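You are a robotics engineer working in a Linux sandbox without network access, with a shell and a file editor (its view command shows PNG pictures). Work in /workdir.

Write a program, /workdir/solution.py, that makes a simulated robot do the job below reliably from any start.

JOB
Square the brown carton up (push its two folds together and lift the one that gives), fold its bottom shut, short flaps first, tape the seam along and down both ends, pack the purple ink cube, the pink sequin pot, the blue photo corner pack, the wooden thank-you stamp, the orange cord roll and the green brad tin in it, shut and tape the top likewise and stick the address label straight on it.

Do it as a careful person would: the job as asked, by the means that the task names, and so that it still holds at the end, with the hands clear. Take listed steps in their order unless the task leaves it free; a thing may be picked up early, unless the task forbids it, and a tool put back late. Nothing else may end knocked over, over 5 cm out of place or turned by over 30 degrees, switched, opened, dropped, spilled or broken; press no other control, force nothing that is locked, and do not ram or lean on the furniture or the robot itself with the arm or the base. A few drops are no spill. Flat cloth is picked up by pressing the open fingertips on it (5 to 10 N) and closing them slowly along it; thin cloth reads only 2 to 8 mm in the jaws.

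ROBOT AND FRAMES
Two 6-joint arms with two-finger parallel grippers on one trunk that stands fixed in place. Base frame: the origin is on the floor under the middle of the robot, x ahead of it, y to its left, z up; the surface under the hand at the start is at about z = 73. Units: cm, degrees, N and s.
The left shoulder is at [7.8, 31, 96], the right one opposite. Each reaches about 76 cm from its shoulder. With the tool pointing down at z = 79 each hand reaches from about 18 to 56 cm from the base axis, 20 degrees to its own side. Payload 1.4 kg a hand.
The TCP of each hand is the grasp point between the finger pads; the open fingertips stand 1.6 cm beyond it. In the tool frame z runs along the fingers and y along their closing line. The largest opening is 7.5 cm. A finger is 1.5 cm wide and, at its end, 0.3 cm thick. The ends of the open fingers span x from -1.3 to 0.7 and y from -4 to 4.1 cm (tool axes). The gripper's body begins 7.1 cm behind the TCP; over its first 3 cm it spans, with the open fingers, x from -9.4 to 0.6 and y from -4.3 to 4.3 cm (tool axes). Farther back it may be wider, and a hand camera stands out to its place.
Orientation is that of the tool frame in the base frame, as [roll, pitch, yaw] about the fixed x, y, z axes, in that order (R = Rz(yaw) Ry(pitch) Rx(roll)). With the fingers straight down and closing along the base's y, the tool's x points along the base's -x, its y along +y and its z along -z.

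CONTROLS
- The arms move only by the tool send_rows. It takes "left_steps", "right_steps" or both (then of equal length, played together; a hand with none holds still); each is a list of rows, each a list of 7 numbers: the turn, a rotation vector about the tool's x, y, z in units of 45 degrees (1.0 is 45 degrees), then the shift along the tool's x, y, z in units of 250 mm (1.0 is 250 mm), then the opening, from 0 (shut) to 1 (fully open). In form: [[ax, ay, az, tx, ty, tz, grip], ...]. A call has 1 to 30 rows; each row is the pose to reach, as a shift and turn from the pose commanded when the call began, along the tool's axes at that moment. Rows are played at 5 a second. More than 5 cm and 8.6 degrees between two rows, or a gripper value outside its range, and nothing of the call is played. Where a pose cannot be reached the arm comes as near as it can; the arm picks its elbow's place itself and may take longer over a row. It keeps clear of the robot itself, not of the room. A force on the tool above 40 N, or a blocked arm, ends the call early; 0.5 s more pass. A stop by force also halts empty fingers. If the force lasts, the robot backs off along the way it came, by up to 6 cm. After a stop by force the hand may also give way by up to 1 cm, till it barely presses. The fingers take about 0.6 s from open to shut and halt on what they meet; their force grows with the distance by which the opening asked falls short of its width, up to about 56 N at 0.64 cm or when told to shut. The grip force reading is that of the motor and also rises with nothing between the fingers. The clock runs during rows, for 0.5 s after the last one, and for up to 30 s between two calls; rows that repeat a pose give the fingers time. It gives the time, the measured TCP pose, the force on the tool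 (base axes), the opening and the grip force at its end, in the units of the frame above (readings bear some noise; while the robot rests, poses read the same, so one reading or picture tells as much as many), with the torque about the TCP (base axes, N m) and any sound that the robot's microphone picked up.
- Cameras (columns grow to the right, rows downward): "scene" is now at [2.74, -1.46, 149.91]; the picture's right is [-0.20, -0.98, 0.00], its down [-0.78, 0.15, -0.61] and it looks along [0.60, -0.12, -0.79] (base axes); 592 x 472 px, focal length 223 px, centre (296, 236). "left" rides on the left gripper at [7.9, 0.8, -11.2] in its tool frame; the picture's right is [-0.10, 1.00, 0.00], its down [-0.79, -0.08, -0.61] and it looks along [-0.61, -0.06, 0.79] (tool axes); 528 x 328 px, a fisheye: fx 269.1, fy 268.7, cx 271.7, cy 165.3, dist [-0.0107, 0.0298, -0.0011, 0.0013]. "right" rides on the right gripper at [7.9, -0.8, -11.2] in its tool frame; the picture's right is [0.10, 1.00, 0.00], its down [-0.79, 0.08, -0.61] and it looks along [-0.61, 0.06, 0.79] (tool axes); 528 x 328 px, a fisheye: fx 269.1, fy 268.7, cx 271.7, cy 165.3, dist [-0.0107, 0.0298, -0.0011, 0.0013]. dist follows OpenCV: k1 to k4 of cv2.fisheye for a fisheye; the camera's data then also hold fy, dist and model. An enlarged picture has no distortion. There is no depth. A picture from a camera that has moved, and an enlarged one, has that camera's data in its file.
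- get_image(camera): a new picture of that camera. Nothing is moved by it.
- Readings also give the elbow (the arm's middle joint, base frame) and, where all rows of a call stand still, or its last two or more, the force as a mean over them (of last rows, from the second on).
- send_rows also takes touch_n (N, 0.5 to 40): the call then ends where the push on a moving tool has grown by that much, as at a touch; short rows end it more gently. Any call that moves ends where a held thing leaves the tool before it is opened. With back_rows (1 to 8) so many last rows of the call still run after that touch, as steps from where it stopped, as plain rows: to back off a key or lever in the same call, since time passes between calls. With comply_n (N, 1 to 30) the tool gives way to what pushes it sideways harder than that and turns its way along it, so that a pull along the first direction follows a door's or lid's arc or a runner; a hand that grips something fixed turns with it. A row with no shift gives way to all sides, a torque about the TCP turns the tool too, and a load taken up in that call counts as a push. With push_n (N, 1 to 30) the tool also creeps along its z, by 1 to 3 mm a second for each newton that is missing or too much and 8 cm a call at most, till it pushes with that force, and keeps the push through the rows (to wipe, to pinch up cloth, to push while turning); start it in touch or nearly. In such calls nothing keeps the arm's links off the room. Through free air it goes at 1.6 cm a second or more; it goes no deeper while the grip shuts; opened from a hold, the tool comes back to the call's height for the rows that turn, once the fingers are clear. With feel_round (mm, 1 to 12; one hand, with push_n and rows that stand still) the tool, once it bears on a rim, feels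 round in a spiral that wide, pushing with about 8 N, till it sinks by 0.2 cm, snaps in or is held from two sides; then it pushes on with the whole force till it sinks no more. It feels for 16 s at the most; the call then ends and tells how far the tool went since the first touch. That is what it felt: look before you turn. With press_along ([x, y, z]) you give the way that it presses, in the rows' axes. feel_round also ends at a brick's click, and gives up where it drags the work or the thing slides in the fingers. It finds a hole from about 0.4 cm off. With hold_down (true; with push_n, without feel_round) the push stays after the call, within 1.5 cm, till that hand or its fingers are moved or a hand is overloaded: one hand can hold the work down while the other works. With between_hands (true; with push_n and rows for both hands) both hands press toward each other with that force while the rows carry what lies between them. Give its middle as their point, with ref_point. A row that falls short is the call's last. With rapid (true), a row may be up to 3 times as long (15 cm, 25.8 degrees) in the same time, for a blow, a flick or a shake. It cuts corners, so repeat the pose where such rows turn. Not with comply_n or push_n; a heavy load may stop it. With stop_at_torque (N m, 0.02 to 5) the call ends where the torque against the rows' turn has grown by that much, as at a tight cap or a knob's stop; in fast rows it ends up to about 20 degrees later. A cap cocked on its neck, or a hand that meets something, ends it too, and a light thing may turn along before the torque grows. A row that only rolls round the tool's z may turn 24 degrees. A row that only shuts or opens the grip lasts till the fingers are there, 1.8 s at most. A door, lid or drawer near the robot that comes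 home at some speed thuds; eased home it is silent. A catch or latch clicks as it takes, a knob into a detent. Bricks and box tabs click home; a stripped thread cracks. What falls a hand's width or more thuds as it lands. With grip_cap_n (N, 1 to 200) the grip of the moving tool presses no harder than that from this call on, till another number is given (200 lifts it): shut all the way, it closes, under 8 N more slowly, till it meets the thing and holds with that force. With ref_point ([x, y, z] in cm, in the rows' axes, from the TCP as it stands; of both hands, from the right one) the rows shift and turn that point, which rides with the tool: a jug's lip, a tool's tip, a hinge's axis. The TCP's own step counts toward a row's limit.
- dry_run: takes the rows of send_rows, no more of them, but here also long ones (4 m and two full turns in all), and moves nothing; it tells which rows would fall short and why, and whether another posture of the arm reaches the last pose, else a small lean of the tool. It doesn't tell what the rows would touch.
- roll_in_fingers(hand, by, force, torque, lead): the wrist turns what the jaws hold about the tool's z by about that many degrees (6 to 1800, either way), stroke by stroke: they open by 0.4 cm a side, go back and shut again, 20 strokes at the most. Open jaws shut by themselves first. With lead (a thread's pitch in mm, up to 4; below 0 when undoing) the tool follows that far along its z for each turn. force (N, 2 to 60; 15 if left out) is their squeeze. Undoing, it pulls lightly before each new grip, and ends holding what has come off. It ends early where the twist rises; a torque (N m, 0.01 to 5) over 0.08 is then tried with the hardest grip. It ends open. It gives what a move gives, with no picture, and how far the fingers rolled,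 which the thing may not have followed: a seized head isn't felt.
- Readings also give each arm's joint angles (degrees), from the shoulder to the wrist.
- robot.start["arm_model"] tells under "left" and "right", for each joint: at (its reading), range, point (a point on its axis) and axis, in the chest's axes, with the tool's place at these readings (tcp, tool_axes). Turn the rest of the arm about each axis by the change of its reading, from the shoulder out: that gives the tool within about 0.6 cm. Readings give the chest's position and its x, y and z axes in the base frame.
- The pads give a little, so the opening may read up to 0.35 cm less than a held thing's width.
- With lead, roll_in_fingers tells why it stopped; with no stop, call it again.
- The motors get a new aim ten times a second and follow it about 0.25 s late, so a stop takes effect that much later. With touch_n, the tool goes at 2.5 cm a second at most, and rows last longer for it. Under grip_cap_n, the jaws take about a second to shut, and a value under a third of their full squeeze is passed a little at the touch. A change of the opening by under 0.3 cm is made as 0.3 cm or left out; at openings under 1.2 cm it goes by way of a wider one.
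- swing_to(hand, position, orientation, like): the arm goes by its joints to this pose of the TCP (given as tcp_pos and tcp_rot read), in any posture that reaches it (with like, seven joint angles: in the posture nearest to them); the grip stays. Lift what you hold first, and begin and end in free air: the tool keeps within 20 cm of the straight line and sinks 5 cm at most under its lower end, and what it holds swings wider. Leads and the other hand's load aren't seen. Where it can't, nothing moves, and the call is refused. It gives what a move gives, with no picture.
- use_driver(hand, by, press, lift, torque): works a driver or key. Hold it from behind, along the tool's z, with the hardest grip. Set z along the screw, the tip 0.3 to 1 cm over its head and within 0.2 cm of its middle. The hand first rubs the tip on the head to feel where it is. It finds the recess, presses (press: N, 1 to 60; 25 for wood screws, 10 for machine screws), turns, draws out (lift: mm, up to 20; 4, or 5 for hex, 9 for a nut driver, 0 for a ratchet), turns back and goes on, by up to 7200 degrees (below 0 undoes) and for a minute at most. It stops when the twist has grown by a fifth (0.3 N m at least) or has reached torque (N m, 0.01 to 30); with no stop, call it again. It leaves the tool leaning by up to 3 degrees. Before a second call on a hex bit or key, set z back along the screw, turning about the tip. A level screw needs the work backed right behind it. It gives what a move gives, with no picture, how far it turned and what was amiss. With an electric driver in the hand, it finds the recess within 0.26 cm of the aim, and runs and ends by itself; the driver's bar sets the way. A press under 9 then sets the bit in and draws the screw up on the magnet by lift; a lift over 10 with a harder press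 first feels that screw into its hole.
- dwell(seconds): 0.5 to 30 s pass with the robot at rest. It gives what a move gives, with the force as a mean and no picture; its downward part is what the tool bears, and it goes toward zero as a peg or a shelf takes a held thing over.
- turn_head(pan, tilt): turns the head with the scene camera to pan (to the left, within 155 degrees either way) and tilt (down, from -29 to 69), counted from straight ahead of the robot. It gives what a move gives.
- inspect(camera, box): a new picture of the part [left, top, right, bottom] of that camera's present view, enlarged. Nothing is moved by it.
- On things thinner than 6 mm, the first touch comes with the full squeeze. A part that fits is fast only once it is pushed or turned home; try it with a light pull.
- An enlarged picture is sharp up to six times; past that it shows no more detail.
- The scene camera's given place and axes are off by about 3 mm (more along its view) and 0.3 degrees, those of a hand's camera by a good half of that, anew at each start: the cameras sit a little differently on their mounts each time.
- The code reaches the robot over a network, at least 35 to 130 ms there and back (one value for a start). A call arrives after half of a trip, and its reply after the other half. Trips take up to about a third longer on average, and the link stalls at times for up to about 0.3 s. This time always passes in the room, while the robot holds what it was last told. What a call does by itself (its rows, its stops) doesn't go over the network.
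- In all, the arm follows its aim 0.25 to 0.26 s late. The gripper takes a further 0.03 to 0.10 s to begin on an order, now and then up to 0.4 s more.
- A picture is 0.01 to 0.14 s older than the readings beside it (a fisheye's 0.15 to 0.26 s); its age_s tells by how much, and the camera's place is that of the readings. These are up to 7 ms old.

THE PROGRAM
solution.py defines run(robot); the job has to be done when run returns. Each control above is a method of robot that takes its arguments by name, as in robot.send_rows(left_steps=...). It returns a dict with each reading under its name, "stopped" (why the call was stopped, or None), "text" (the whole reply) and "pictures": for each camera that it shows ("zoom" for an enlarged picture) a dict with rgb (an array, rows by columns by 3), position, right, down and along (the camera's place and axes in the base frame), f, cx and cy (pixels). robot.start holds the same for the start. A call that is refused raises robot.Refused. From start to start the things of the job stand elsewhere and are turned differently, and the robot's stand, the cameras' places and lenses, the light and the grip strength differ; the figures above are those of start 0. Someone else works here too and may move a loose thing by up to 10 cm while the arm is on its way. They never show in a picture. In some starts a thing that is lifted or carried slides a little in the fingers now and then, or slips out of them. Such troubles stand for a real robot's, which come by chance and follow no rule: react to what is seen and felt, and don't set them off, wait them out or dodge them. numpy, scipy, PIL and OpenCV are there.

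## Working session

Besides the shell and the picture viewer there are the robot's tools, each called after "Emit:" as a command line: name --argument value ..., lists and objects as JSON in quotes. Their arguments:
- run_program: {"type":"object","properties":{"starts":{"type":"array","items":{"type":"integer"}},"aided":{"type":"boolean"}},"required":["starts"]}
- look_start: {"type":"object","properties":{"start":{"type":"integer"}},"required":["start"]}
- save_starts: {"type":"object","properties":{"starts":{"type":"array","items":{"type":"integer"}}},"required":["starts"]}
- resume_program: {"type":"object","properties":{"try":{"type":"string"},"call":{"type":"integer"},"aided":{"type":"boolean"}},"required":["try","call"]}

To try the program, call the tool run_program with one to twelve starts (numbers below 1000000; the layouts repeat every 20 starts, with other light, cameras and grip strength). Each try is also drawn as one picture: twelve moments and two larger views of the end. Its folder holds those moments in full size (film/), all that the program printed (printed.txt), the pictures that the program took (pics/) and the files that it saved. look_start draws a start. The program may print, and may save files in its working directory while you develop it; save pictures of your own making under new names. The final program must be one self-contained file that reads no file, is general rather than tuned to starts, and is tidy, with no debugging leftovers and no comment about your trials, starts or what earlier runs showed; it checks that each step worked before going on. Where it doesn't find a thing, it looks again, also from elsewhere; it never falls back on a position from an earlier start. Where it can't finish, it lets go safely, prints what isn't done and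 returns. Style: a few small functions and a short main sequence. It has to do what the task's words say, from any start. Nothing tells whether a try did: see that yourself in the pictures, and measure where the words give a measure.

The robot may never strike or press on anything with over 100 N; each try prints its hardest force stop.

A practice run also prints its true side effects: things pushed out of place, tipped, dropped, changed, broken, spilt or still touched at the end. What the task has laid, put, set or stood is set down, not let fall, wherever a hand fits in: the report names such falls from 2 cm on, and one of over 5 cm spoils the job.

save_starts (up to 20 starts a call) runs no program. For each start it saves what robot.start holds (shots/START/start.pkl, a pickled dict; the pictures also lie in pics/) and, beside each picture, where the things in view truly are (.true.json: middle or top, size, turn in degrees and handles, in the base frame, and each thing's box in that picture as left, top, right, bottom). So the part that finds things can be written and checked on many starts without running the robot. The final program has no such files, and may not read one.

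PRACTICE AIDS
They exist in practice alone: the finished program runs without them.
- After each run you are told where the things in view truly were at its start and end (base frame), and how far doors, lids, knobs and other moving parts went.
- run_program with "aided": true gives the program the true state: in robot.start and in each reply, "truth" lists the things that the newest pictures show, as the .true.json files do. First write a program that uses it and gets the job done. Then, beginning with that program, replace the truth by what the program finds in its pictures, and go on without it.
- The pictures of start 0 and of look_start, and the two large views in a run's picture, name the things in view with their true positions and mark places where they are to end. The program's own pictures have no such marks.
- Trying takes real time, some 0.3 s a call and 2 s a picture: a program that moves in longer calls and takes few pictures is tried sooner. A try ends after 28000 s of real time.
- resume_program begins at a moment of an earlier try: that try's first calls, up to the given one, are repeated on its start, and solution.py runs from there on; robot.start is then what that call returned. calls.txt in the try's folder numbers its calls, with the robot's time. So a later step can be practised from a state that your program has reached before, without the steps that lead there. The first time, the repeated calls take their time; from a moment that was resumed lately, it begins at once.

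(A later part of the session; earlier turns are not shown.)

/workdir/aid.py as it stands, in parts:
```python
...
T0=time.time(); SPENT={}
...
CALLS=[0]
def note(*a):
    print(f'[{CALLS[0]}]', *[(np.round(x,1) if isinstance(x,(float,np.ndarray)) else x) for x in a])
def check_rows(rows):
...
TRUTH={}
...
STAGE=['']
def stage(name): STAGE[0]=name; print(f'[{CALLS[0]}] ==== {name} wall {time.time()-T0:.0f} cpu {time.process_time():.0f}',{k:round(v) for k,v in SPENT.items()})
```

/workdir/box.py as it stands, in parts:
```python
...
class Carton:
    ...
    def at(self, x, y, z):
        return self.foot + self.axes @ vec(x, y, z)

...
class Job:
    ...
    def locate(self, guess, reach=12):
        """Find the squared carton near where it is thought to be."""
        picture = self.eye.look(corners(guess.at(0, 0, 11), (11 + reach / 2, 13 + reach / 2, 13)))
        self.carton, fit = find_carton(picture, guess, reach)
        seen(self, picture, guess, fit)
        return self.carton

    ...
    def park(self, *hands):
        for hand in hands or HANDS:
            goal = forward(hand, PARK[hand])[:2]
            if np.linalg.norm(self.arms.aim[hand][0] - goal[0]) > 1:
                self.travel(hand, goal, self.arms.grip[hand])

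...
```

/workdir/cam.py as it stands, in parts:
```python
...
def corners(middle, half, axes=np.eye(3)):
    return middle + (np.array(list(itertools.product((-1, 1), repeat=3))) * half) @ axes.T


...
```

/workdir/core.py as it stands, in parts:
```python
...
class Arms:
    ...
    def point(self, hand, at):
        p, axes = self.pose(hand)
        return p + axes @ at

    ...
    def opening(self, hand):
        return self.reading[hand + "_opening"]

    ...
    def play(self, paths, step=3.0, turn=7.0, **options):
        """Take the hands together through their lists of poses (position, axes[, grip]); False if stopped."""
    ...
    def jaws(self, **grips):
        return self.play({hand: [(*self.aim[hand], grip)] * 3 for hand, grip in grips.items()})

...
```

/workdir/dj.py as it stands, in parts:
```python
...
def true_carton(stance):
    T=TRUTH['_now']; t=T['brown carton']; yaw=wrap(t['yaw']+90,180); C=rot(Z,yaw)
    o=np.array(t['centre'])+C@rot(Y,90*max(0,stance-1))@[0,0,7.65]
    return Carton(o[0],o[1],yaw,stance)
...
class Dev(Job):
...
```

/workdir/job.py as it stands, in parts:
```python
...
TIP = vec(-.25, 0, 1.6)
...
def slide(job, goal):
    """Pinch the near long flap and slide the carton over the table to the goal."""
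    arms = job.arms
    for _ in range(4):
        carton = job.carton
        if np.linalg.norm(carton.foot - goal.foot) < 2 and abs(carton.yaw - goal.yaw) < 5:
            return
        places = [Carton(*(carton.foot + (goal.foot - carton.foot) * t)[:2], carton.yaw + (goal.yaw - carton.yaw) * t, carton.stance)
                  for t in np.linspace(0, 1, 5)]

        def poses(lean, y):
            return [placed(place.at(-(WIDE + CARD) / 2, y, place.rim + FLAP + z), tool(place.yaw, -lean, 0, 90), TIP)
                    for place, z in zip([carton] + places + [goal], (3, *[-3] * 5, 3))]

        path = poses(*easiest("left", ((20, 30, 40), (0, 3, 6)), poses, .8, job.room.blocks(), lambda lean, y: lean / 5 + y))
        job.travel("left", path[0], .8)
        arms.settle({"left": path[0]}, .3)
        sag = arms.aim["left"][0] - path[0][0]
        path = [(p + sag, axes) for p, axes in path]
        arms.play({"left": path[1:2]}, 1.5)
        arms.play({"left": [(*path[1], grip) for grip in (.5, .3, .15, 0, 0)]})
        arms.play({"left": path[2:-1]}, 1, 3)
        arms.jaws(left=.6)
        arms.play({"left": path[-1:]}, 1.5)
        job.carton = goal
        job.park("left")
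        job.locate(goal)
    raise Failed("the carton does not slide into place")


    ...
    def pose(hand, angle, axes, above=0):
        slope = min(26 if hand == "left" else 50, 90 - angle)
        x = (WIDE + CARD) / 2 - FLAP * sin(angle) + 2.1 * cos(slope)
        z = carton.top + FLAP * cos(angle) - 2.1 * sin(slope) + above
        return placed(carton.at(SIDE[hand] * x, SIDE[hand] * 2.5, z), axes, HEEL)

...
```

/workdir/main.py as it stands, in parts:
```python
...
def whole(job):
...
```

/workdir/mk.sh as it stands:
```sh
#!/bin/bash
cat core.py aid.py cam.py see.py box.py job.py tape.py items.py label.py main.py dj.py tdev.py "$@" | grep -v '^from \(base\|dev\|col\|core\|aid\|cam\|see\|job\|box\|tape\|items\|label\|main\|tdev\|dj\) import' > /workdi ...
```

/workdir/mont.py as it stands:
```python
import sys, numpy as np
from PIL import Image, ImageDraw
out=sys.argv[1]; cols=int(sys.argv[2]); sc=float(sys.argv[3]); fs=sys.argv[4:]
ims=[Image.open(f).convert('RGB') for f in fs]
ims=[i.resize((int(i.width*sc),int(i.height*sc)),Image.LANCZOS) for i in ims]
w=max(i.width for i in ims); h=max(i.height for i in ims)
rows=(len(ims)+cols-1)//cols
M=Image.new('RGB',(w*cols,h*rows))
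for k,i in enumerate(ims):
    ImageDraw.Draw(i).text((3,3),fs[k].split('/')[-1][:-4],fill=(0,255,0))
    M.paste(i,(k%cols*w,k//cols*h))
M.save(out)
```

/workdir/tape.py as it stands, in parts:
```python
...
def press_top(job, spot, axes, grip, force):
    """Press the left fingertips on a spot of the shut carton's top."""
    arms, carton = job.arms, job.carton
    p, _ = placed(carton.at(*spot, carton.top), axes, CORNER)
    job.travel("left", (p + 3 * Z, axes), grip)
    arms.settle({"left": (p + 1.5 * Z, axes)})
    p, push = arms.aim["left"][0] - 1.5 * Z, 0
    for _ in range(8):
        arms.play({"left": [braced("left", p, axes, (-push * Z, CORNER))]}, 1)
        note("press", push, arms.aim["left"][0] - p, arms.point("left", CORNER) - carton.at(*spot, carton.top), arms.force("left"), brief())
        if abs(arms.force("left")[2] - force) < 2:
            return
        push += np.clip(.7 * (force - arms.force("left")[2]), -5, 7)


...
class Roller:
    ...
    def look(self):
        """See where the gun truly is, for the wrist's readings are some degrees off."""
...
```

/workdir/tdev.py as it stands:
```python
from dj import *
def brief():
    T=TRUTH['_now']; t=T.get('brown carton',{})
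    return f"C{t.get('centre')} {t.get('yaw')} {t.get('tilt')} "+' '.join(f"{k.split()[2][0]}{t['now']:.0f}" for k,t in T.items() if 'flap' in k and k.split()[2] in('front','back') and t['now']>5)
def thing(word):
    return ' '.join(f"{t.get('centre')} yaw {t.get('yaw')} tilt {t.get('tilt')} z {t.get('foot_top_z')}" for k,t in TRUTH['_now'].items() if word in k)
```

```bash
cd /workdir
python3 - <<'E'
import re
s=open('aid.py').read()
s=s.replace("""    print(f'[{CALLS[0]}]', *[(np.round(x,1) if isinstance(x,(float,np.ndarray)) else x) for x in a])""","""    with open('log.txt','a') as f: print(f'[{CALLS[0]}]', *[(np.round(x,1) if isinstance(x,(float,np.ndarray)) else x) for x in a],file=f)""")
s=s.replace("""def stage(name): STAGE[0]=name; print(f'[{CALLS[0]}] ==== {name} wall {time.time()-T0:.0f} cpu {time.process_time():.0f}',{k:round(v) for k,v in SPENT.items()})""","""def stage(name): STAGE[0]=name; note(f'==== {name} wall {time.time()-T0:.0f} cpu {time.process_time():.0f}')""")
open('aid.py','w').write(s)
s=open('job.py').read()
s=s.replace("""        arms.jaws(left=.6)
        arms.play({"left": path[-1:]}, 1.5)
        job.carton = goal
        job.park("left")
        job.locate(goal)
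""","""        pinch = arms.point("left", TIP)
        arms.jaws(left=.6)
        arms.play({"left": path[-1:]}, 1.5)
        job.carton = goal
        job.park("left")
        job.locate(goal)
        note("PINCH", ((pinch - job.carton.foot) @ job.carton.axes)[0] + 7.675, "true", ((pinch - true_carton(goal.stance).foot) @ job.carton.axes)[0] + 7.675)
""")
open('job.py','w').write(s)
s=open('tape.py').read()
s=s.replace("""    p, push = arms.aim["left"][0] - 1.5 * Z, 0
""","""    p, push = arms.aim["left"][0] - 1.5 * Z, 0
    if grip: pickle.dump(dict(pic=job.eye.look(corners(carton.at(0, 4, carton.top + 2), (9, 9, 4))), pose=arms.pose("left"), opening=arms.opening("left"), truth=TRUTH["_now"], carton=(*carton.foot[:2], carton.yaw, carton.stance)), open(f"straddle{CALLS[0]}.pkl", "wb"))
""")
open('tape.py','w').write(s)
E
cat > t4.py <<'E'
from tdev import *
import traceback
def run(robot):
    try:
        job=Dev(robot); whole(job)
    except Exception as e:
        note(traceback.format_exc()); print('FAILED',STAGE[0],CALLS[0],repr(e))
    print('wall',round(time.time()-T0),'cpu',round(time.process_time()))
E
./mk.sh t4.py
```

```text
(no output)
```

Emit:
run_program --starts '[0,3,4,5,6,7,14,17]' --aided true

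```text
start 0: the program ran to its end; ended at 57 s after 35 calls; force stops 0; side effects: swap carton is still touched; picture: runs/097_start0/film.png
truly, at the start (base frame, cm): brown carton middle [55.8, -20.5, 73.2], turned -85.0 degrees; purple ink cube middle [56.6, 5.8, 74.6], turned 105.0 degrees; brown carton inside top [51.3, -20.8, 80.8], turned -85.0 degrees; pink sequin pot middle [54.1, 13.0, 74.8], turned 110.0 degrees; blue photo corner pack middle [51.7, 20.2, 74.7], turned 106.0 degrees; wooden thank-you stamp middle [49.4, 3.4, 74.7], turned 111.0 degrees; orange cord roll middle [46.9, 10.5, 74.9], turned 107.0 degrees; green brad tin middle [44.5, 17.7, 74.5], turned 112.0 degrees; address label middle [68.8, 4.6, 80.5], turned -105.0 degrees; brown carton left bottom flap middle [47.0, -17.7, 73.8], turned to 0.0 degrees (shut 90.0, open 0.0); brown carton front bottom flap middle [46.9, -21.2, 73.2], turned to 0.0 degrees (shut 90.0, open 0.0); window handle middle [49.4, 47.9, 110.7], turned to 0.0 degrees (shut 0.0, open 90.0); brown carton left wall middle [55.5, -17.0, 73.8], turned to 2.0 degrees (shut 90.0, open 0.0); brown carton back bottom flap middle [48.2, -36.1, 74.1], turned to 0.0 degrees (shut 90.0, open 0.0); brown carton left top flap middle [64.0, -16.2, 73.8], turned to 0.0 degrees (shut 90.0, open 0.0); brown carton back wall middle [57.1, -35.4, 74.1], turned to 178.0 degrees (shut 90.0, open 0.0)
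truly, at the end (base frame, cm): brown carton middle [56.4, -19.4, 73.2], turned -86.0 degrees; purple ink cube middle [56.6, 5.8, 74.6], turned 105.0 degrees; brown carton inside top [52.0, -19.7, 80.8], turned -86.0 degrees; pink sequin pot middle [54.1, 13.0, 74.8], turned 110.0 degrees; blue photo corner pack middle [51.7, 20.2, 74.7], turned 106.0 degrees; wooden thank-you stamp middle [49.4, 3.4, 74.7], turned 111.0 degrees; orange cord roll middle [46.9, 10.5, 74.9], turned 107.0 degrees; green brad tin middle [44.5, 17.7, 74.5], turned 112.0 degrees; address label middle [68.8, 4.6, 80.5], turned -105.0 degrees; brown carton right wall middle [57.6, -37.9, 73.4], turned to 2.0 degrees (shut 90.0, open 0.0); brown carton left wall middle [56.2, -15.9, 73.8], turned to 2.0 degrees (shut 90.0, open 0.0); brown carton back wall middle [57.4, -34.4, 74.1], turned to 178.0 degrees (shut 90.0, open 0.0); brown carton right bottom flap middle [49.1, -38.4, 73.4], turned to -0.0 degrees (shut 90.0, open 0.0); brown carton left bottom flap middle [47.8, -16.4, 73.8], turned to 0.0 degrees (shut 90.0, open 0.0); brown carton left top flap middle [64.7, -15.4, 73.8], turned to 0.0 degrees (shut 90.0, open 0.0); brown carton back bottom flap middle [48.5, -34.9, 74.1], turned to 0.0 degrees (shut 90.0, open 0.0)
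truly, parts that move: brown carton left bottom flap turns from 90 (shut) to 0 (open) degrees: 0 at the start, 0 to 0 on the way, 0 at the end; brown carton front bottom flap turns from 90 (shut) to 0 (open) degrees: 0 at the start, 0 to 0 on the way, 0 at the end; window handle turns from 0 (shut) to 90 (open) degrees: 0 at the start, 0 to 0 on the way, 0 at the end; brown carton left wall turns from 90 (shut) to 0 (open) degrees: 2 at the start, 2 to 2 on the way, 2 at the end; brown carton back bottom flap turns from 90 (shut) to 0 (open) degrees: 0 at the start, 0 to 0 on the way, 0 at the end; brown carton left top flap turns from 90 (shut) to 0 (open) degrees: 0 at the start, 0 to 0 on the way, 0 at the end; brown carton back wall turns from 90 (shut) to 0 (open) degrees: 178 at the start, 178 to 178 on the way, 178 at the end; brown carton front top flap turns from 90 (shut) to 0 (open) degrees: 0 at the start, 0 to 0 on the way, 0 at the end
FAILED square 35 Failed('the carton does not open')
wall 71 cpu 2

start 3: the program ran to its end; ended at 51 s after 30 calls; force stops 0; side effects: swap carton is still touched; swap gun is still touched; picture: runs/097_start3/film.png
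truly, at the start (base frame, cm): brown carton middle [40.4, -26.4, 73.2], turned -75.0 degrees; purple ink cube middle [43.9, 1.3, 74.6], turned 89.0 degrees; brown carton inside top [36.1, -27.6, 80.8], turned -75.0 degrees; pink sequin pot middle [43.5, 8.9, 74.8], turned 94.0 degrees; blue photo corner pack middle [43.0, 16.5, 74.7], turned 90.0 degrees; wooden thank-you stamp middle [36.3, 0.9, 74.7], turned 95.0 degrees; orange cord roll middle [35.9, 8.5, 74.9], turned 91.0 degrees; green brad tin middle [35.4, 16.0, 74.5], turned 96.0 degrees; address label middle [56.6, 9.0, 80.5], turned -103.0 degrees; supplies tray middle [39.7, 8.7, 73.5], turned 93.0 degrees; brown carton left bottom flap middle [31.3, -25.2, 73.8], turned to 0.0 degrees (shut 90.0, open 0.0); brown carton left wall middle [39.5, -23.0, 73.8], turned to 2.0 degrees (shut 90.0, open 0.0); brown carton front bottom flap middle [31.8, -28.7, 73.2], turned to 0.0 degrees (shut 90.0, open 0.0); brown carton left top flap middle [47.7, -20.8, 73.8], turned to 0.0 degrees (shut 90.0, open 0.0); brown carton front top flap middle [49.0, -24.1, 73.2], turned to 0.0 degrees (shut 90.0, open 0.0); brown carton back bottom flap middle [35.7, -43.2, 74.1], turned to 0.0 degrees (shut 90.0, open 0.0)
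truly, at the end (base frame, cm): brown carton middle [40.4, -26.3, 73.2], turned -75.0 degrees; purple ink cube middle [43.9, 1.3, 74.6], turned 89.0 degrees; brown carton inside top [36.1, -27.5, 80.8], turned -75.0 degrees; pink sequin pot middle [43.5, 8.9, 74.8], turned 94.0 degrees; blue photo corner pack middle [43.0, 16.5, 74.7], turned 90.0 degrees; wooden thank-you stamp middle [36.3, 0.9, 74.7], turned 95.0 degrees; orange cord roll middle [35.9, 8.5, 74.9], turned 91.0 degrees; green brad tin middle [35.4, 16.0, 74.5], turned 96.0 degrees; address label middle [56.6, 9.0, 80.5], turned -103.0 degrees; brown carton left wall middle [39.5, -22.9, 73.8], turned to 2.0 degrees (shut 90.0, open 0.0); brown carton back wall middle [44.4, -40.8, 74.1], turned to 178.0 degrees (shut 90.0, open 0.0); brown carton right bottom flap middle [37.1, -46.4, 73.4], turned to -0.0 degrees (shut 90.0, open 0.0); teal tape gun middle [49.4, -59.4, 75.9], turned 0.0 degrees; brown carton left bottom flap middle [31.3, -25.2, 73.8], turned to 0.0 degrees (shut 90.0, open 0.0); brown carton left top flap middle [47.7, -20.7, 73.8], turned to 0.0 degrees (shut 90.0, open 0.0); brown carton back bottom flap middle [35.8, -43.1, 74.1], turned to 0.0 degrees (shut 90.0, open 0.0)
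truly, parts that move: brown carton left bottom flap turns from 90 (shut) to 0 (open) degrees: 0 at the start, 0 to 0 on the way, 0 at the end; brown carton left wall turns from 90 (shut) to 0 (open) degrees: 2 at the start, 2 to 2 on the way, 2 at the end; brown carton front bottom flap turns from 90 (shut) to 0 (open) degrees: 0 at the start, 0 to 0 on the way, -0 at the end; brown carton left top flap turns from 90 (shut) to 0 (open) degrees: 0 at the start, 0 to 0 on the way, 0 at the end; brown carton front top flap turns from 90 (shut) to 0 (open) degrees: 0 at the start, 0 to 0 on the way, 0 at the end; brown carton back bottom flap turns from 90 (shut) to 0 (open) degrees: 0 at the start, 0 to 0 on the way, 0 at the end; brown carton back wall turns from 90 (shut) to 0 (open) degrees: 178 at the start, 178 to 178 on the way, 178 at the end; window handle turns from 0 (shut) to 90 (open) degrees: 0 at the start, 0 to 0 on the way, 0 at the end
FAILED square 30 Failed('the carton does not open')
wall 65 cpu 2

start 4: the program ran to its end; ended at 51 s after 30 calls; force stops 0; side effects: swap carton is still touched; picture: runs/097_start4/film.png
truly, at the start (base frame, cm): purple ink cube middle [38.9, 21.3, 74.6], turned -97.0 degrees; brown carton inside top [44.4, -13.0, 80.8], turned -90.0 degrees; pink sequin pot middle [38.5, 13.7, 74.8], turned -92.0 degrees; blue photo corner pack middle [38.1, 6.1, 74.7], turned -96.0 degrees; wooden thank-you stamp middle [46.4, 20.9, 74.7], turned -91.0 degrees; orange cord roll middle [46.1, 13.3, 74.9], turned -95.0 degrees; green brad tin middle [45.7, 5.8, 74.5], turned -90.0 degrees; address label middle [61.4, 14.3, 80.5], turned -110.0 degrees; brown carton front bottom flap middle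 [39.9, -13.0, 73.2], turned to 0.0 degrees (shut 90.0, open 0.0); brown carton left bottom flap middle [40.3, -9.5, 73.8], turned to 0.0 degrees (shut 90.0, open 0.0); supplies tray middle [42.3, 13.5, 73.5], turned -93.0 degrees; brown carton back bottom flap middle [40.0, -28.0, 74.1], turned to 0.0 degrees (shut 90.0, open 0.0); brown carton left wall middle [48.8, -9.5, 73.8], turned to 2.0 degrees (shut 90.0, open 0.0); brown carton back wall middle [48.9, -28.0, 74.1], turned to 178.0 degrees (shut 90.0, open 0.0); brown carton left top flap middle [57.3, -9.5, 73.8], turned to 0.0 degrees (shut 90.0, open 0.0); brown carton front top flap middle [57.7, -13.0, 73.2], turned to 0.0 degrees (shut 90.0, open 0.0)
truly, at the end (base frame, cm): purple ink cube middle [38.9, 21.3, 74.6], turned -97.0 degrees; brown carton inside top [44.6, -12.6, 80.8], turned -90.0 degrees; pink sequin pot middle [38.5, 13.7, 74.8], turned -92.0 degrees; blue photo corner pack middle [38.1, 6.1, 74.7], turned -96.0 degrees; wooden thank-you stamp middle [46.4, 20.9, 74.7], turned -91.0 degrees; orange cord roll middle [46.1, 13.3, 74.9], turned -95.0 degrees; green brad tin middle [45.7, 5.8, 74.5], turned -90.0 degrees; address label middle [61.4, 14.3, 80.5], turned -110.0 degrees; brown carton right wall middle [49.1, -31.2, 73.4], turned to 2.0 degrees (shut 90.0, open 0.0); brown carton right bottom flap middle [40.6, -31.2, 73.4], turned to -0.0 degrees (shut 90.0, open 0.0); brown carton left bottom flap middle [40.5, -9.1, 73.8], turned to 0.0 degrees (shut 90.0, open 0.0); brown carton left wall middle [49.0, -9.1, 73.8], turned to 2.0 degrees (shut 90.0, open 0.0); brown carton back wall middle [49.1, -27.6, 74.1], turned to 178.0 degrees (shut 90.0, open 0.0); brown carton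 back bottom flap middle [40.2, -27.7, 74.1], turned to 0.0 degrees (shut 90.0, open 0.0); brown carton front bottom flap middle [40.2, -12.7, 73.2], turned to 0.0 degrees (shut 90.0, open 0.0); supplies tray middle [42.3, 13.5, 73.5], turned -93.0 degrees
truly, parts that move: brown carton front bottom flap turns from 90 (shut) to 0 (open) degrees: 0 at the start, 0 to 0 on the way, 0 at the end; brown carton left bottom flap turns from 90 (shut) to 0 (open) degrees: 0 at the start, 0 to 0 on the way, 0 at the end; brown carton back bottom flap turns from 90 (shut) to 0 (open) degrees: 0 at the start, 0 to 0 on the way, 0 at the end; brown carton left wall turns from 90 (shut) to 0 (open) degrees: 2 at the start, 2 to 2 on the way, 2 at the end; brown carton back wall turns from 90 (shut) to 0 (open) degrees: 178 at the start, 178 to 178 on the way, 178 at the end; brown carton left top flap turns from 90 (shut) to 0 (open) degrees: 0 at the start, 0 to 0 on the way, 0 at the end; brown carton front top flap turns from 90 (shut) to 0 (open) degrees: 0 at the start, 0 to 0 on the way, 0 at the end; window handle turns from 0 (shut) to 90 (open) degrees: 0 at the start, 0 to 0 on the way, 0 at the end
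FAILED square 30 Failed('the carton does not open')
wall 67 cpu 2

start 5: the program ran to its end; ended at 245 s after 112 calls; force stops 0; side effects: none; picture: runs/097_start5/film.png
truly, at the start (base frame, cm): brown carton middle [50.6, -16.7, 73.2], turned -88.0 degrees; purple ink cube middle [35.7, 21.6, 74.6], turned -92.0 degrees; brown carton inside top [46.2, -16.8, 80.8], turned -88.0 degrees; pink sequin pot middle [36.0, 14.0, 74.8], turned -87.0 degrees; blue photo corner pack middle [36.3, 6.4, 74.7], turned -91.0 degrees; wooden thank-you stamp middle [43.3, 21.9, 74.7], turned -86.0 degrees; orange cord roll middle [43.6, 14.3, 74.9], turned -90.0 degrees; green brad tin middle [43.9, 6.7, 74.5], turned -85.0 degrees; address label middle [55.5, 11.8, 80.5], turned -79.0 degrees; window handle middle [39.4, 52.9, 110.7], turned to 0.0 degrees (shut 0.0, open 90.0); brown carton left bottom flap middle [42.0, -13.5, 73.8], turned to 0.0 degrees (shut 90.0, open 0.0); brown carton front bottom flap middle [41.7, -17.0, 73.2], turned to 0.0 degrees (shut 90.0, open 0.0); brown carton back bottom flap middle [42.2, -32.0, 74.1], turned to 0.0 degrees (shut 90.0, open 0.0); brown carton left wall middle [50.5, -13.2, 73.8], turned to 2.0 degrees (shut 90.0, open 0.0); brown carton back wall middle [51.1, -31.7, 74.1], turned to 178.0 degrees (shut 90.0, open 0.0); brown carton left top flap middle [59.0, -12.9, 73.8], turned to 0.0 degrees (shut 90.0, open 0.0)
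truly, at the end (base frame, cm): brown carton middle [36.3, -15.6, 85.6], turned -94.0 degrees; purple ink cube middle [35.7, 21.6, 74.6], turned -92.0 degrees; brown carton inside top [44.0, -16.2, 90.1], turned -94.0 degrees; pink sequin pot middle [36.0, 14.0, 74.8], turned -87.0 degrees; blue photo corner pack middle [36.3, 6.4, 74.7], turned -91.0 degrees; wooden thank-you stamp middle [43.3, 21.9, 74.7], turned -86.0 degrees; orange cord roll middle [43.6, 14.3, 74.9], turned -90.0 degrees; green brad tin middle [43.9, 6.7, 74.5], turned -85.0 degrees; address label middle [55.5, 11.8, 80.5], turned -79.0 degrees; window handle middle [39.4, 52.9, 110.7], turned to 0.0 degrees (shut 0.0, open 90.0); teal tape gun middle [34.5, -64.8, 75.9], turned 23.0 degrees; brown carton right bottom flap middle [43.1, -27.9, 94.1], turned to 0.0 degrees (shut 90.0, open 0.0); supplies tray middle [39.8, 14.1, 73.5], turned -88.0 degrees; brown carton right wall middle [43.2, -27.9, 85.6], turned to 85.5 degrees (shut 90.0, open 0.0); brown carton front bottom flap middle [36.3, -15.6, 94.5], turned to 0.2 degrees (shut 90.0, open 0.0); brown carton right top flap middle [43.1, -27.9, 77.2], turned to 0.0 degrees (shut 90.0, open 0.0)
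truly, parts that move: window handle turns from 0 (shut) to 90 (open) degrees: 0 at the start, 0 to 0 on the way, 0 at the end; brown carton left bottom flap turns from 90 (shut) to 0 (open) degrees: 0 at the start, 0 to 0 on the way, -0 at the end; brown carton front bottom flap turns from 90 (shut) to 0 (open) degrees: 0 at the start, -2.4 to 1.4 on the way, 0.2 at the end; brown carton back bottom flap turns from 90 (shut) to 0 (open) degrees: 0 at the start, -0.5 to 10.3 on the way, 0.7 at the end; brown carton left wall turns from 90 (shut) to 0 (open) degrees: 2 at the start, 2 to 135 on the way, 85.5 at the end; brown carton back wall turns from 90 (shut) to 0 (open) degrees: 178 at the start, 45 to 178 on the way, 94.5 at the end; brown carton left top flap turns from 90 (shut) to 0 (open) degrees: 0 at the start, 0 to 0 on the way, -0 at the end; brown carton front top flap turns from 90 (shut) to 0 (open) degrees: 0 at the start, 0 to 1.4 on the way, 1.1 at the end
FAILED slide 112 Failed('the carton does not slide into place')
wall 316 cpu 7

start 6: the program ran to its end; ended at 55 s after 33 calls; force stops 1, the hardest at 44 N; side effects: swap carton left is still touched; picture: runs/097_start6/film.png
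truly, at the start (base frame, cm): brown carton middle [35.4, -14.5, 73.2], turned -78.0 degrees; purple ink cube middle [29.2, 24.3, 74.6], turned -94.0 degrees; brown carton inside top [31.0, -15.4, 80.8], turned -78.0 degrees; pink sequin pot middle [29.1, 16.7, 74.8], turned -89.0 degrees; blue photo corner pack middle [29.1, 9.1, 74.7], turned -93.0 degrees; wooden thank-you stamp middle [36.8, 24.2, 74.7], turned -88.0 degrees; orange cord roll middle [36.7, 16.6, 74.9], turned -92.0 degrees; green brad tin middle [36.7, 9.0, 74.5], turned -87.0 degrees; address label middle [49.2, 12.6, 80.5], turned -90.0 degrees; brown carton left wall middle [34.7, -11.0, 73.8], turned to 2.0 degrees (shut 90.0, open 0.0); brown carton left top flap middle [43.0, -9.3, 73.8], turned to 0.0 degrees (shut 90.0, open 0.0); brown carton front top flap middle [44.1, -12.6, 73.2], turned to 0.0 degrees (shut 90.0, open 0.0); brown carton left bottom flap middle [26.4, -12.8, 73.8], turned to 0.0 degrees (shut 90.0, open 0.0); brown carton front bottom flap middle [26.7, -16.3, 73.2], turned to 0.0 degrees (shut 90.0, open 0.0); brown carton back wall middle [38.5, -29.1, 74.1], turned to 178.0 degrees (shut 90.0, open 0.0); supplies tray middle [32.9, 16.7, 73.5], turned -90.0 degrees
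truly, at the end (base frame, cm): brown carton middle [34.9, -12.0, 73.2], turned -78.0 degrees; purple ink cube middle [29.2, 24.3, 74.6], turned -94.0 degrees; brown carton inside top [30.6, -13.0, 80.9], turned -78.0 degrees; pink sequin pot middle [29.1, 16.7, 74.8], turned -89.0 degrees; blue photo corner pack middle [29.1, 9.1, 74.7], turned -93.0 degrees; wooden thank-you stamp middle [36.8, 24.2, 74.7], turned -88.0 degrees; orange cord roll middle [36.7, 16.6, 74.9], turned -92.0 degrees; green brad tin middle [36.7, 9.0, 74.5], turned -87.0 degrees; address label middle [49.2, 12.6, 80.5], turned -90.0 degrees; brown carton left wall middle [34.2, -8.6, 73.9], turned to 2.0 degrees (shut 90.0, open 0.0); brown carton back wall middle [38.0, -26.7, 74.1], turned to 178.0 degrees (shut 90.0, open 0.0); brown carton left top flap middle [42.5, -6.8, 73.9], turned to 0.0 degrees (shut 90.0, open 0.0); brown carton left bottom flap middle [25.9, -10.4, 73.9], turned to 0.0 degrees (shut 90.0, open 0.0); brown carton back top flap middle [46.7, -24.9, 74.1], turned to 0.0 degrees (shut 90.0, open 0.0); brown carton back bottom flap middle [29.4, -28.6, 74.1], turned to 0.0 degrees (shut 90.0, open 0.0); brown carton front top flap middle [43.6, -10.2, 73.2], turned to 0.0 degrees (shut 90.0, open 0.0)
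truly, parts that move: brown carton left wall turns from 90 (shut) to 0 (open) degrees: 2 at the start, 2 to 2.1 on the way, 2 at the end; brown carton left top flap turns from 90 (shut) to 0 (open) degrees: 0 at the start, 0 to 0 on the way, 0 at the end; brown carton front top flap turns from 90 (shut) to 0 (open) degrees: 0 at the start, 0 to 0 on the way, 0 at the end; brown carton left bottom flap turns from 90 (shut) to 0 (open) degrees: 0 at the start, 0 to 0 on the way, 0 at the end; brown carton front bottom flap turns from 90 (shut) to 0 (open) degrees: 0 at the start, 0 to 0 on the way, 0 at the end; brown carton back wall turns from 90 (shut) to 0 (open) degrees: 178 at the start, 177.9 to 178 on the way, 178 at the end; brown carton back top flap turns from 90 (shut) to 0 (open) degrees: 0 at the start, 0 to 0 on the way, 0 at the end; window handle turns from 0 (shut) to 90 (open) degrees: 0 at the start, 0 to 0 on the way, 0 at the end
FAILED square 33 Failed('the carton does not open')
wall 68 cpu 2

start 7: the program ran to its end; ended at 286 s after 135 calls; force stops 0; side effects: swap carton back bottom is still touched; swap carton front bottom is still touched; picture: runs/097_start7/film.png
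truly, at the start (base frame, cm): brown carton middle [49.3, -18.8, 73.2], turned -110.0 degrees; purple ink cube middle [41.9, 9.0, 74.6], turned 87.0 degrees; brown carton inside top [45.1, -17.3, 80.8], turned -110.0 degrees; pink sequin pot middle [41.8, 16.6, 74.8], turned 92.0 degrees; blue photo corner pack middle [41.7, 24.2, 74.7], turned 88.0 degrees; wooden thank-you stamp middle [34.3, 9.0, 74.7], turned 93.0 degrees; orange cord roll middle [34.2, 16.6, 74.9], turned 89.0 degrees; green brad tin middle [34.1, 24.2, 74.5], turned 94.0 degrees; address label middle [57.9, 13.2, 80.5], turned -80.0 degrees; supplies tray middle [38.0, 16.6, 73.5], turned 91.0 degrees; brown carton front bottom flap middle [41.0, -15.8, 73.2], turned to 0.0 degrees (shut 90.0, open 0.0); brown carton left bottom flap middle [42.5, -12.6, 73.8], turned to 0.0 degrees (shut 90.0, open 0.0); label feeder middle [60.5, 13.7, 76.7], turned -80.0 degrees; brown carton back bottom flap middle [35.9, -29.9, 74.1], turned to 0.0 degrees (shut 90.0, open 0.0); brown carton left wall middle [50.5, -15.5, 73.8], turned to 2.0 degrees (shut 90.0, open 0.0); brown carton back wall middle [44.2, -32.9, 74.1], turned to 178.0 degrees (shut 90.0, open 0.0)
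truly, at the end (base frame, cm): brown carton middle [38.4, -19.4, 85.2], turned -50.0 degrees; purple ink cube middle [41.9, 9.0, 74.6], turned 87.0 degrees; brown carton inside top [44.3, -14.6, 89.9], turned -50.0 degrees; pink sequin pot middle [41.8, 16.6, 74.8], turned 92.0 degrees; blue photo corner pack middle [41.7, 24.2, 74.7], turned 88.0 degrees; wooden thank-you stamp middle [34.3, 9.0, 74.7], turned 93.0 degrees; orange cord roll middle [34.2, 16.6, 74.9], turned 89.0 degrees; green brad tin middle [34.1, 24.2, 74.5], turned 94.0 degrees; address label middle [57.9, 13.2, 80.5], turned -80.0 degrees; brown carton front bottom flap middle [41.3, -17.1, 90.4], turned to 90.3 degrees (shut 90.0, open 0.0); brown carton left bottom flap middle [39.6, -9.3, 90.1], turned to 90.0 degrees (shut 90.0, open 0.0); brown carton right bottom flap middle [49.3, -20.4, 90.1], turned to 90.0 degrees (shut 90.0, open 0.0); brown carton back bottom flap middle [48.1, -12.2, 92.8], turned to 54.8 degrees (shut 90.0, open 0.0); brown carton left wall middle [37.4, -6.1, 85.4], turned to 87.4 degrees (shut 90.0, open 0.0); brown carton right wall middle [51.7, -23.4, 85.4], turned to 87.4 degrees (shut 90.0, open 0.0); brown carton back wall middle [50.7, -10.1, 85.6], turned to 92.6 degrees (shut 90.0, open 0.0)
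truly, parts that move: brown carton front bottom flap turns from 90 (shut) to 0 (open) degrees: 0 at the start, 0 to 90.3 on the way, 90.3 at the end; brown carton left bottom flap turns from 90 (shut) to 0 (open) degrees: 0 at the start, 0 to 147 on the way, 90 at the end; brown carton back bottom flap turns from 90 (shut) to 0 (open) degrees: 0 at the start, -15.5 to 82.2 on the way, 54.8 at the end; brown carton left wall turns from 90 (shut) to 0 (open) degrees: 2 at the start, 2 to 134.3 on the way, 87.4 at the end; brown carton back wall turns from 90 (shut) to 0 (open) degrees: 178 at the start, 45.7 to 178 on the way, 92.6 at the end; window handle turns from 0 (shut) to 90 (open) degrees: 0 at the start, 0 to 0 on the way, 0 at the end; brown carton left top flap turns from 90 (shut) to 0 (open) degrees: 0 at the start, 0 to 0 on the way, -0 at the end; brown carton front top flap turns from 90 (shut) to 0 (open) degrees: 0 at the start, 0 to 1.3 on the way, 1.3 at the end
FAILED hold 135 Failed('an arm does not get through')
wall 370 cpu 6

start 14: the program ran to its end; ended at 55 s after 34 calls; force stops 0; side effects: swap carton is still touched; picture: runs/097_start14/film.png
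truly, at the start (base frame, cm): brown carton middle [39.7, -20.1, 73.2], turned -81.0 degrees; purple ink cube middle [34.2, 18.6, 74.6], turned -109.0 degrees; brown carton inside top [35.3, -20.8, 80.8], turned -81.0 degrees; pink sequin pot middle [32.2, 11.3, 74.8], turned -104.0 degrees; blue photo corner pack middle [30.2, 3.9, 74.7], turned -108.0 degrees; wooden thank-you stamp middle [41.5, 16.6, 74.7], turned -103.0 degrees; orange cord roll middle [39.5, 9.3, 74.9], turned -107.0 degrees; green brad tin middle [37.6, 2.0, 74.5], turned -102.0 degrees; address label middle [53.7, 5.9, 80.5], turned -84.0 degrees; brown carton left bottom flap middle [30.7, -18.0, 73.8], turned to 0.0 degrees (shut 90.0, open 0.0); brown carton front bottom flap middle [30.9, -21.6, 73.2], turned to 0.0 degrees (shut 90.0, open 0.0); supplies tray middle [35.9, 10.3, 73.5], turned -105.0 degrees; brown carton left wall middle [39.1, -16.7, 73.8], turned to 2.0 degrees (shut 90.0, open 0.0); brown carton back bottom flap middle [33.3, -36.3, 74.1], turned to 0.0 degrees (shut 90.0, open 0.0); brown carton back wall middle [42.1, -34.9, 74.1], turned to 178.0 degrees (shut 90.0, open 0.0); brown carton left top flap middle [47.5, -15.3, 73.8], turned to 0.0 degrees (shut 90.0, open 0.0)
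truly, at the end (base frame, cm): brown carton middle [40.1, -19.3, 73.2], turned -81.0 degrees; purple ink cube middle [34.2, 18.6, 74.6], turned -109.0 degrees; brown carton inside top [35.7, -19.9, 80.8], turned -81.0 degrees; pink sequin pot middle [32.2, 11.3, 74.8], turned -104.0 degrees; blue photo corner pack middle [30.2, 3.9, 74.7], turned -108.0 degrees; wooden thank-you stamp middle [41.5, 16.6, 74.7], turned -103.0 degrees; orange cord roll middle [39.5, 9.3, 74.9], turned -107.0 degrees; green brad tin middle [37.6, 2.0, 74.5], turned -102.0 degrees; address label middle [53.7, 5.9, 80.5], turned -84.0 degrees; brown carton right wall middle [42.9, -37.6, 73.4], turned to 2.0 degrees (shut 90.0, open 0.0); brown carton left wall middle [39.6, -15.8, 73.8], turned to 2.0 degrees (shut 90.0, open 0.0); brown carton right bottom flap middle [34.5, -38.8, 73.4], turned to -0.0 degrees (shut 90.0, open 0.0); brown carton left bottom flap middle [31.2, -17.1, 73.8], turned to 0.0 degrees (shut 90.0, open 0.0); brown carton back wall middle [42.4, -34.1, 74.1], turned to 178.0 degrees (shut 90.0, open 0.0); brown carton back bottom flap middle [33.6, -35.4, 74.1], turned to 0.0 degrees (shut 90.0, open 0.0); brown carton left top flap middle [48.0, -14.5, 73.8], turned to 0.0 degrees (shut 90.0, open 0.0)
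truly, parts that move: brown carton left bottom flap turns from 90 (shut) to 0 (open) degrees: 0 at the start, 0 to 0 on the way, 0 at the end; brown carton front bottom flap turns from 90 (shut) to 0 (open) degrees: 0 at the start, 0 to 0 on the way, 0 at the end; brown carton left wall turns from 90 (shut) to 0 (open) degrees: 2 at the start, 2 to 2 on the way, 2 at the end; brown carton back bottom flap turns from 90 (shut) to 0 (open) degrees: 0 at the start, 0 to 0 on the way, 0 at the end; brown carton back wall turns from 90 (shut) to 0 (open) degrees: 178 at the start, 178 to 178 on the way, 178 at the end; brown carton left top flap turns from 90 (shut) to 0 (open) degrees: 0 at the start, 0 to 0 on the way, 0 at the end; brown carton front top flap turns from 90 (shut) to 0 (open) degrees: 0 at the start, 0 to 0 on the way, 0 at the end; brown carton back top flap turns from 90 (shut) to 0 (open) degrees: 0 at the start, 0 to 0 on the way, 0 at the end
FAILED square 34 Failed('the carton does not open')
wall 65 cpu 2

start 17: the program ran to its end; ended at 199 s after 95 calls; force stops 5, the hardest at 55 N; side effects: none; picture: runs/097_start17/film.png
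truly, at the start (base frame, cm): brown carton middle [35.0, -24.9, 73.2], turned -107.0 degrees; purple ink cube middle [29.6, 1.9, 74.6], turned 64.0 degrees; brown carton inside top [30.8, -23.6, 80.8], turned -107.0 degrees; pink sequin pot middle [32.4, 8.9, 74.8], turned 69.0 degrees; blue photo corner pack middle [35.3, 16.0, 74.7], turned 65.0 degrees; wooden thank-you stamp middle [22.5, 4.8, 74.7], turned 70.0 degrees; orange cord roll middle [25.4, 11.8, 74.9], turned 66.0 degrees; green brad tin middle [28.3, 18.9, 74.5], turned 71.0 degrees; address label middle [46.5, 9.2, 80.5], turned -98.0 degrees; supplies tray middle [28.9, 10.4, 73.5], turned 68.0 degrees; brown carton left wall middle [36.1, -21.6, 73.8], turned to 2.0 degrees (shut 90.0, open 0.0); brown carton left bottom flap middle [27.9, -19.1, 73.8], turned to 0.0 degrees (shut 90.0, open 0.0); brown carton front bottom flap middle [26.5, -22.3, 73.2], turned to 0.0 degrees (shut 90.0, open 0.0); brown carton left top flap middle [44.2, -24.1, 73.8], turned to 0.0 degrees (shut 90.0, open 0.0); brown carton front top flap middle [43.5, -27.5, 73.2], turned to 0.0 degrees (shut 90.0, open 0.0); label feeder middle [49.1, 8.9, 76.7], turned -98.0 degrees
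truly, at the end (base frame, cm): brown carton middle [34.9, -24.6, 73.2], turned -106.0 degrees; purple ink cube middle [29.6, 1.9, 74.6], turned 64.0 degrees; brown carton inside top [30.6, -23.4, 80.8], turned -106.0 degrees; pink sequin pot middle [32.4, 8.9, 74.8], turned 69.0 degrees; blue photo corner pack middle [35.3, 16.0, 74.7], turned 65.0 degrees; wooden thank-you stamp middle [22.5, 4.8, 74.7], turned 70.0 degrees; orange cord roll middle [25.4, 11.8, 74.9], turned 66.0 degrees; green brad tin middle [28.3, 18.9, 74.5], turned 71.0 degrees; address label middle [46.5, 9.2, 80.5], turned -98.0 degrees; brown carton back bottom flap middle [22.2, -36.5, 74.1], turned to 0.0 degrees (shut 90.0, open 0.0); brown carton back wall middle [30.7, -39.0, 74.1], turned to 178.0 degrees (shut 90.0, open 0.0); supplies tray middle [28.9, 10.4, 73.5], turned 68.0 degrees; brown carton back top flap middle [39.3, -41.5, 74.1], turned to 0.0 degrees (shut 90.0, open 0.0); teal tape gun middle [37.4, -60.4, 75.9], turned 22.0 degrees; brown carton front bottom flap middle [26.4, -22.1, 73.2], turned to 0.0 degrees (shut 90.0, open 0.0); brown carton left bottom flap middle [27.7, -18.9, 73.8], turned to 0.0 degrees (shut 90.0, open 0.0)
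truly, parts that move: brown carton left wall turns from 90 (shut) to 0 (open) degrees: 2 at the start, 2 to 2 on the way, 2 at the end; brown carton left bottom flap turns from 90 (shut) to 0 (open) degrees: 0 at the start, 0 to 0 on the way, 0 at the end; brown carton front bottom flap turns from 90 (shut) to 0 (open) degrees: 0 at the start, 0 to 0 on the way, 0 at the end; brown carton left top flap turns from 90 (shut) to 0 (open) degrees: 0 at the start, 0 to 0 on the way, 0 at the end; brown carton front top flap turns from 90 (shut) to 0 (open) degrees: 0 at the start, 0 to 0 on the way, 0 at the end; window handle turns from 0 (shut) to 90 (open) degrees: 0 at the start, 0 to 0 on the way, 0 at the end; brown carton back wall turns from 90 (shut) to 0 (open) degrees: 178 at the start, 178 to 178 on the way, 178 at the end; brown carton back bottom flap turns from 90 (shut) to 0 (open) degrees: 0 at the start, 0 to 0 on the way, 0 at the end
FAILED movegun 95 Failed('the tape gun does not stay in the hand')
wall 239 cpu 5
```

```bash
cd /workdir; for s in 0 3 4 6 14 17 5 7; do echo "-- $s"; sed -n '2,13p' runs/097_start$s/log.txt | grep -v Traceback | grep -v '^ ' | cut -c1-150; done
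```

```text
-- 0
[5] easiest left (0, 35, 40, 12) margin 55.0 gap 2.0
[5] easiest right (30, 0) margin 45.0 gap 3.4
[30] 2.0 82.3 [  2.6 -11.6   0. ] 78.4
[31] 2.0 83.2 [  0.8 -10.    0.9] 82.1
[32] 2.0 84.4 [  1.3 -12.1   3.7] 86.7
[32] span 36.3 [  1.3 -12.1   3.7]
[33] span 36.2 [  3.3 -13.9   5. ]
[34] span 36.1 [  2.1 -15.1   7.1]
-- 3
[5] easiest left (0, 35, 30, 0) margin 42.0 gap 2.4
[5] easiest right (40, 0) margin 31.0 gap 0.3
[6] TIGHT way right 0.8 23
[25] 2.0 82.4 [  3.7 -10.8  -0.2] 79.4
[26] 2.0 83.3 [ 2.7 -8.6  0.7] 83.1
[27] 2.0 84.4 [  5.  -11.    3.1] 87.6
[27] span 36.4 [  5.  -11.    3.1]
[28] span 36.3 [  5.4 -12.4   5.2]
[29] span 36.2 [  4.7 -12.7   5.4]
-- 4
[5] easiest left (-3.5, 28, 30, 24) margin 50.0 gap 0.5
[5] easiest right (20, 0) margin 49.0 gap 3.6
[5] TIGHT way left -0.2 23
[25] 2.0 82.1 [  2.1 -16.2   1.1] 78.5
[26] 2.0 83.1 [  0.4 -13.1   1.5] 82.3
[27] 2.0 84.1 [  2.3 -18.8   5.7] 86.5
[27] span 35.5 [  2.3 -18.8   5.7]
[28] span 35.3 [  1.2 -19.5   7.1]
[29] span 35.2 [  0.9 -22.8   8.1]
-- 6
[5] easiest left (0, 28, 20, -12) margin 47.0 gap 2.0
[5] easiest right (40, -12) margin 31.0 gap 1.0
[19] STOPPED stopped in row 1 (left hand): the force on the tool passed its limit at 44 N (the readings are from after the stop); the commanded pose i
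[28] 2.0 82.4 [  3.1 -16.    0.8] 79.8
[29] 2.0 83.3 [  2.9 -12.6   2.6] 83.6
[30] 2.1 84.4 [  3.5 -15.6   5.3] 88.4
[30] span 35.8 [  3.5 -15.6   5.3]
[31] span 35.7 [  4.1 -17.7   7.4]
[32] span 35.6 [  4.9 -19.5   9.6]
-- 14
[5] easiest left (-2, 35, 40, 12) margin 37.0 gap 2.1
[5] easiest right (20, 0) margin 45.0 gap 1.4
[29] 2.0 82.1 [  2.9 -12.8   0.5] 78.1
[30] 2.0 83.1 [ 2.1 -9.5  1. ] 81.8
[31] 2.0 84.1 [  3.2 -13.    3.8] 86.2
[31] span 36.1 [  3.2 -13.    3.8]
[32] span 36.0 [  4.2 -14.3   5.8]
[33] span 36.0 [  5.1 -16.4   8.1]
-- 17
[5] easiest left (0, 35, 30, 0) margin 65.0 gap 2.4
[5] easiest right (20, 12) margin 42.0 gap 2.7
[11] STOPPED stopped in row 1 (left hand): the force on the tool passed its limit at 42 N (the readings are from after the stop); the commanded pose i
[29] 2.0 80.8 [ 0.7 -2.2 -0.6] 78.9
[30] 2.0 80.8 [ 0.1  0.8 -1. ] 82.7
[31] 2.0 80.8 [ 0.4 -0.8 -2. ] 86.4
[31] span 27.6 [ 0.4 -0.8 -2. ]
[32] {'left': np.float64(76.1), 'right': np.float64(76.83)} [ 37.9 -13.7  77.3] [ 37.7 -13.9  77.9]
[32]  C[35.1, -24.9, 73.2] yaw-107 tilt0 w 2.0
[33] 98 r [ 33.3 -29.6  89.2] err [-0.3  0.1  0. ] rerr [0.2 0.1 0.4] F [-1.1  0.4 -0.6] o 7.5
[33]  C[35.1, -24.9, 73.2] yaw-107 tilt0 w 2.0
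[37] press r [ 33.6 -29.6  88.2] err [-0.   0.1  0. ] rerr [ 0.2 -0.   0.4] F [-0.2  0.1  1.1] o 7.5
-- 5
[5] easiest left (0, 28, 40, 0) margin 63.0 gap 2.0
[5] easiest right (40, -12) margin 63.0 gap -0.8
[6] TIGHT way right 0.1 23
[32] 22.9 80.9 [  1.  -13.5   2.8] 78.3
[33] 38.6 80.9 [-0.8 -8.7  3.2] 81.8
[34] 59.2 80.9 [-0.6 -5.5  4.3] 85.5
[34] span 30.8 [-0.6 -5.5  4.3]
[35] {'left': np.float64(75.61), 'right': np.float64(74.82)} [50.  -4.9 76.1] [49.9 -5.6 76.7]
[35]  C[50.5, -15.7, 73.3] yaw-85 tilt0 w 68.2
[36] 98 r [ 51.3 -31.1  87.7] err [ 0.5 -2.   0.2] rerr [-5.2 -1.6 -2.2] F [ 1.  -7.7  1.3] o 7.5
[36]  C[51.1, -22.6, 73.3] yaw-86 tilt0 w 98.5
[37] press r [ 51.3 -31.1  87.6] err [ 0.5 -2.   0.4] rerr [-5.1 -1.6 -2.2] F [-0.2 -6.3  5.5] o 7.5
-- 7
[5] easiest left (0, 35, 30, 0) margin 36.0 gap 2.4
[5] easiest right (20, 0) margin 52.0 gap 3.6
[27] 17.6 80.8 [ -4.3 -10.6   1.2] 77.8
[28] 33.4 80.8 [-1.3 -5.7  0.1] 81.6
[29] 53.5 80.9 [-3.  -5.3  2.3] 85.3
[29] span 32.6 [-3.  -5.3  2.3]
[30] {'left': np.float64(74.68), 'right': np.float64(75.64)} [53.5 -8.  75.4] [53.2 -8.8 76.3]
[30]  C[49.1, -19.0, 73.5] yaw-109 tilt1 w 63.7
[31] 98 r [ 45.8 -30.2  88.2] err [-0.1 -0.6 -0. ] rerr [-1.7 -0.1  0.1] F [-3.2 -1.9  2.7] o 7.5
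[31]  C[48.4, -21.3, 74.2] yaw-108 tilt5 w 100.9
[32] press r [ 45.8 -30.2  88.1] err [-0.1 -0.6  0.2] rerr [-1.8 -0.   0.1] F [-1.7 -1.8  8.2] o 7.5
[32]  C[48.4, -21.4, 74.2] yaw-108 tilt5 w 101.0
```

```bash
cd /workdir; python3 mont.py /tmp/m.png 3 0.7 runs/097_start{0,3,4,6,14,17}/film/09_*.png; ls runs/097_start3/film runs/097_start17/film
```

```text
runs/097_start17/film:
00_0s.png
01_11s.png
02_25s.png
03_36s.png
04_47s.png
05_66s.png
06_95s.png
07_112s.png
08_129s.png
09_148s.png
10_180s.png
11_199s.png

runs/097_start3/film:
00_0s.png
01_6s.png
02_11s.png
03_12s.png
04_19s.png
05_25s.png
06_25s.png
07_30s.png
08_36s.png
09_41s.png
10_51s.png
11_51s.png
```

```bash
cd /workdir; python3 mont.py /tmp/m.png 3 0.75 runs/097_start17/film/0{1,2,3}_*.png runs/097_start6/film/0{4,6}_*.png runs/097_start3/film/06*; grep -n STOPPED runs/097_start{6,17}/log.txt | cut -c1-330; sed -n 5,14p runs/097_start17/calls.txt
```

```text
runs/097_start6/log.txt:4:[19] STOPPED stopped in row 1 (left hand): the force on the tool passed its limit at 44 N (the readings are from after the stop); the commanded pose is now the measured one
runs/097_start17/log.txt:4:[11] STOPPED stopped in row 1 (left hand): the force on the tool passed its limit at 42 N (the readings are from after the stop); the commanded pose is now the measured one
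runs/097_start17/log.txt:29:[53] STOPPED ["left hand out of reach, approached as far as the arm can: row 5 (row 5: the arm would meet the robot's body; short by 1.4 cm and 0.0 degrees)"]
runs/097_start17/log.txt:30:[54] STOPPED ["left hand out of reach, approached as far as the arm can: row 1 (row 1: the arm would meet the robot's body; short by 0.7 cm and 1.0 degrees)"]
runs/097_start17/log.txt:47:[66] STOPPED stopped in row 5 (right hand): the force on the tool passed its limit at 52 N (the readings are from after the stop); the commanded pose is now the measured one
runs/097_start17/log.txt:49:[75] STOPPED stopped in row 4 (right hand): the force on the tool passed its limit at 53 N (the readings are from after the stop); the commanded pose is now the measured one
runs/097_start17/log.txt:51:[83] STOPPED stopped in row 5 (right hand): the force on the tool passed its limit at 54 N (the readings are from after the stop); the commanded pose is now the measured one
runs/097_start17/log.txt:53:[91] STOPPED stopped in row 4 (right hand): the force on the tool passed its limit at 55 N (the readings are from after the stop); the commanded pose is now the measured one
5 12.5 s inspect
6 19.5 s send_rows
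7 25.0 s send_rows
8 26.0 s send_rows
9 26.8 s send_rows
10 27.5 s send_rows
11 28.4 s send_rows
12 29.2 s send_rows
13 30.0 s send_rows
14 30.8 s send_rows
```

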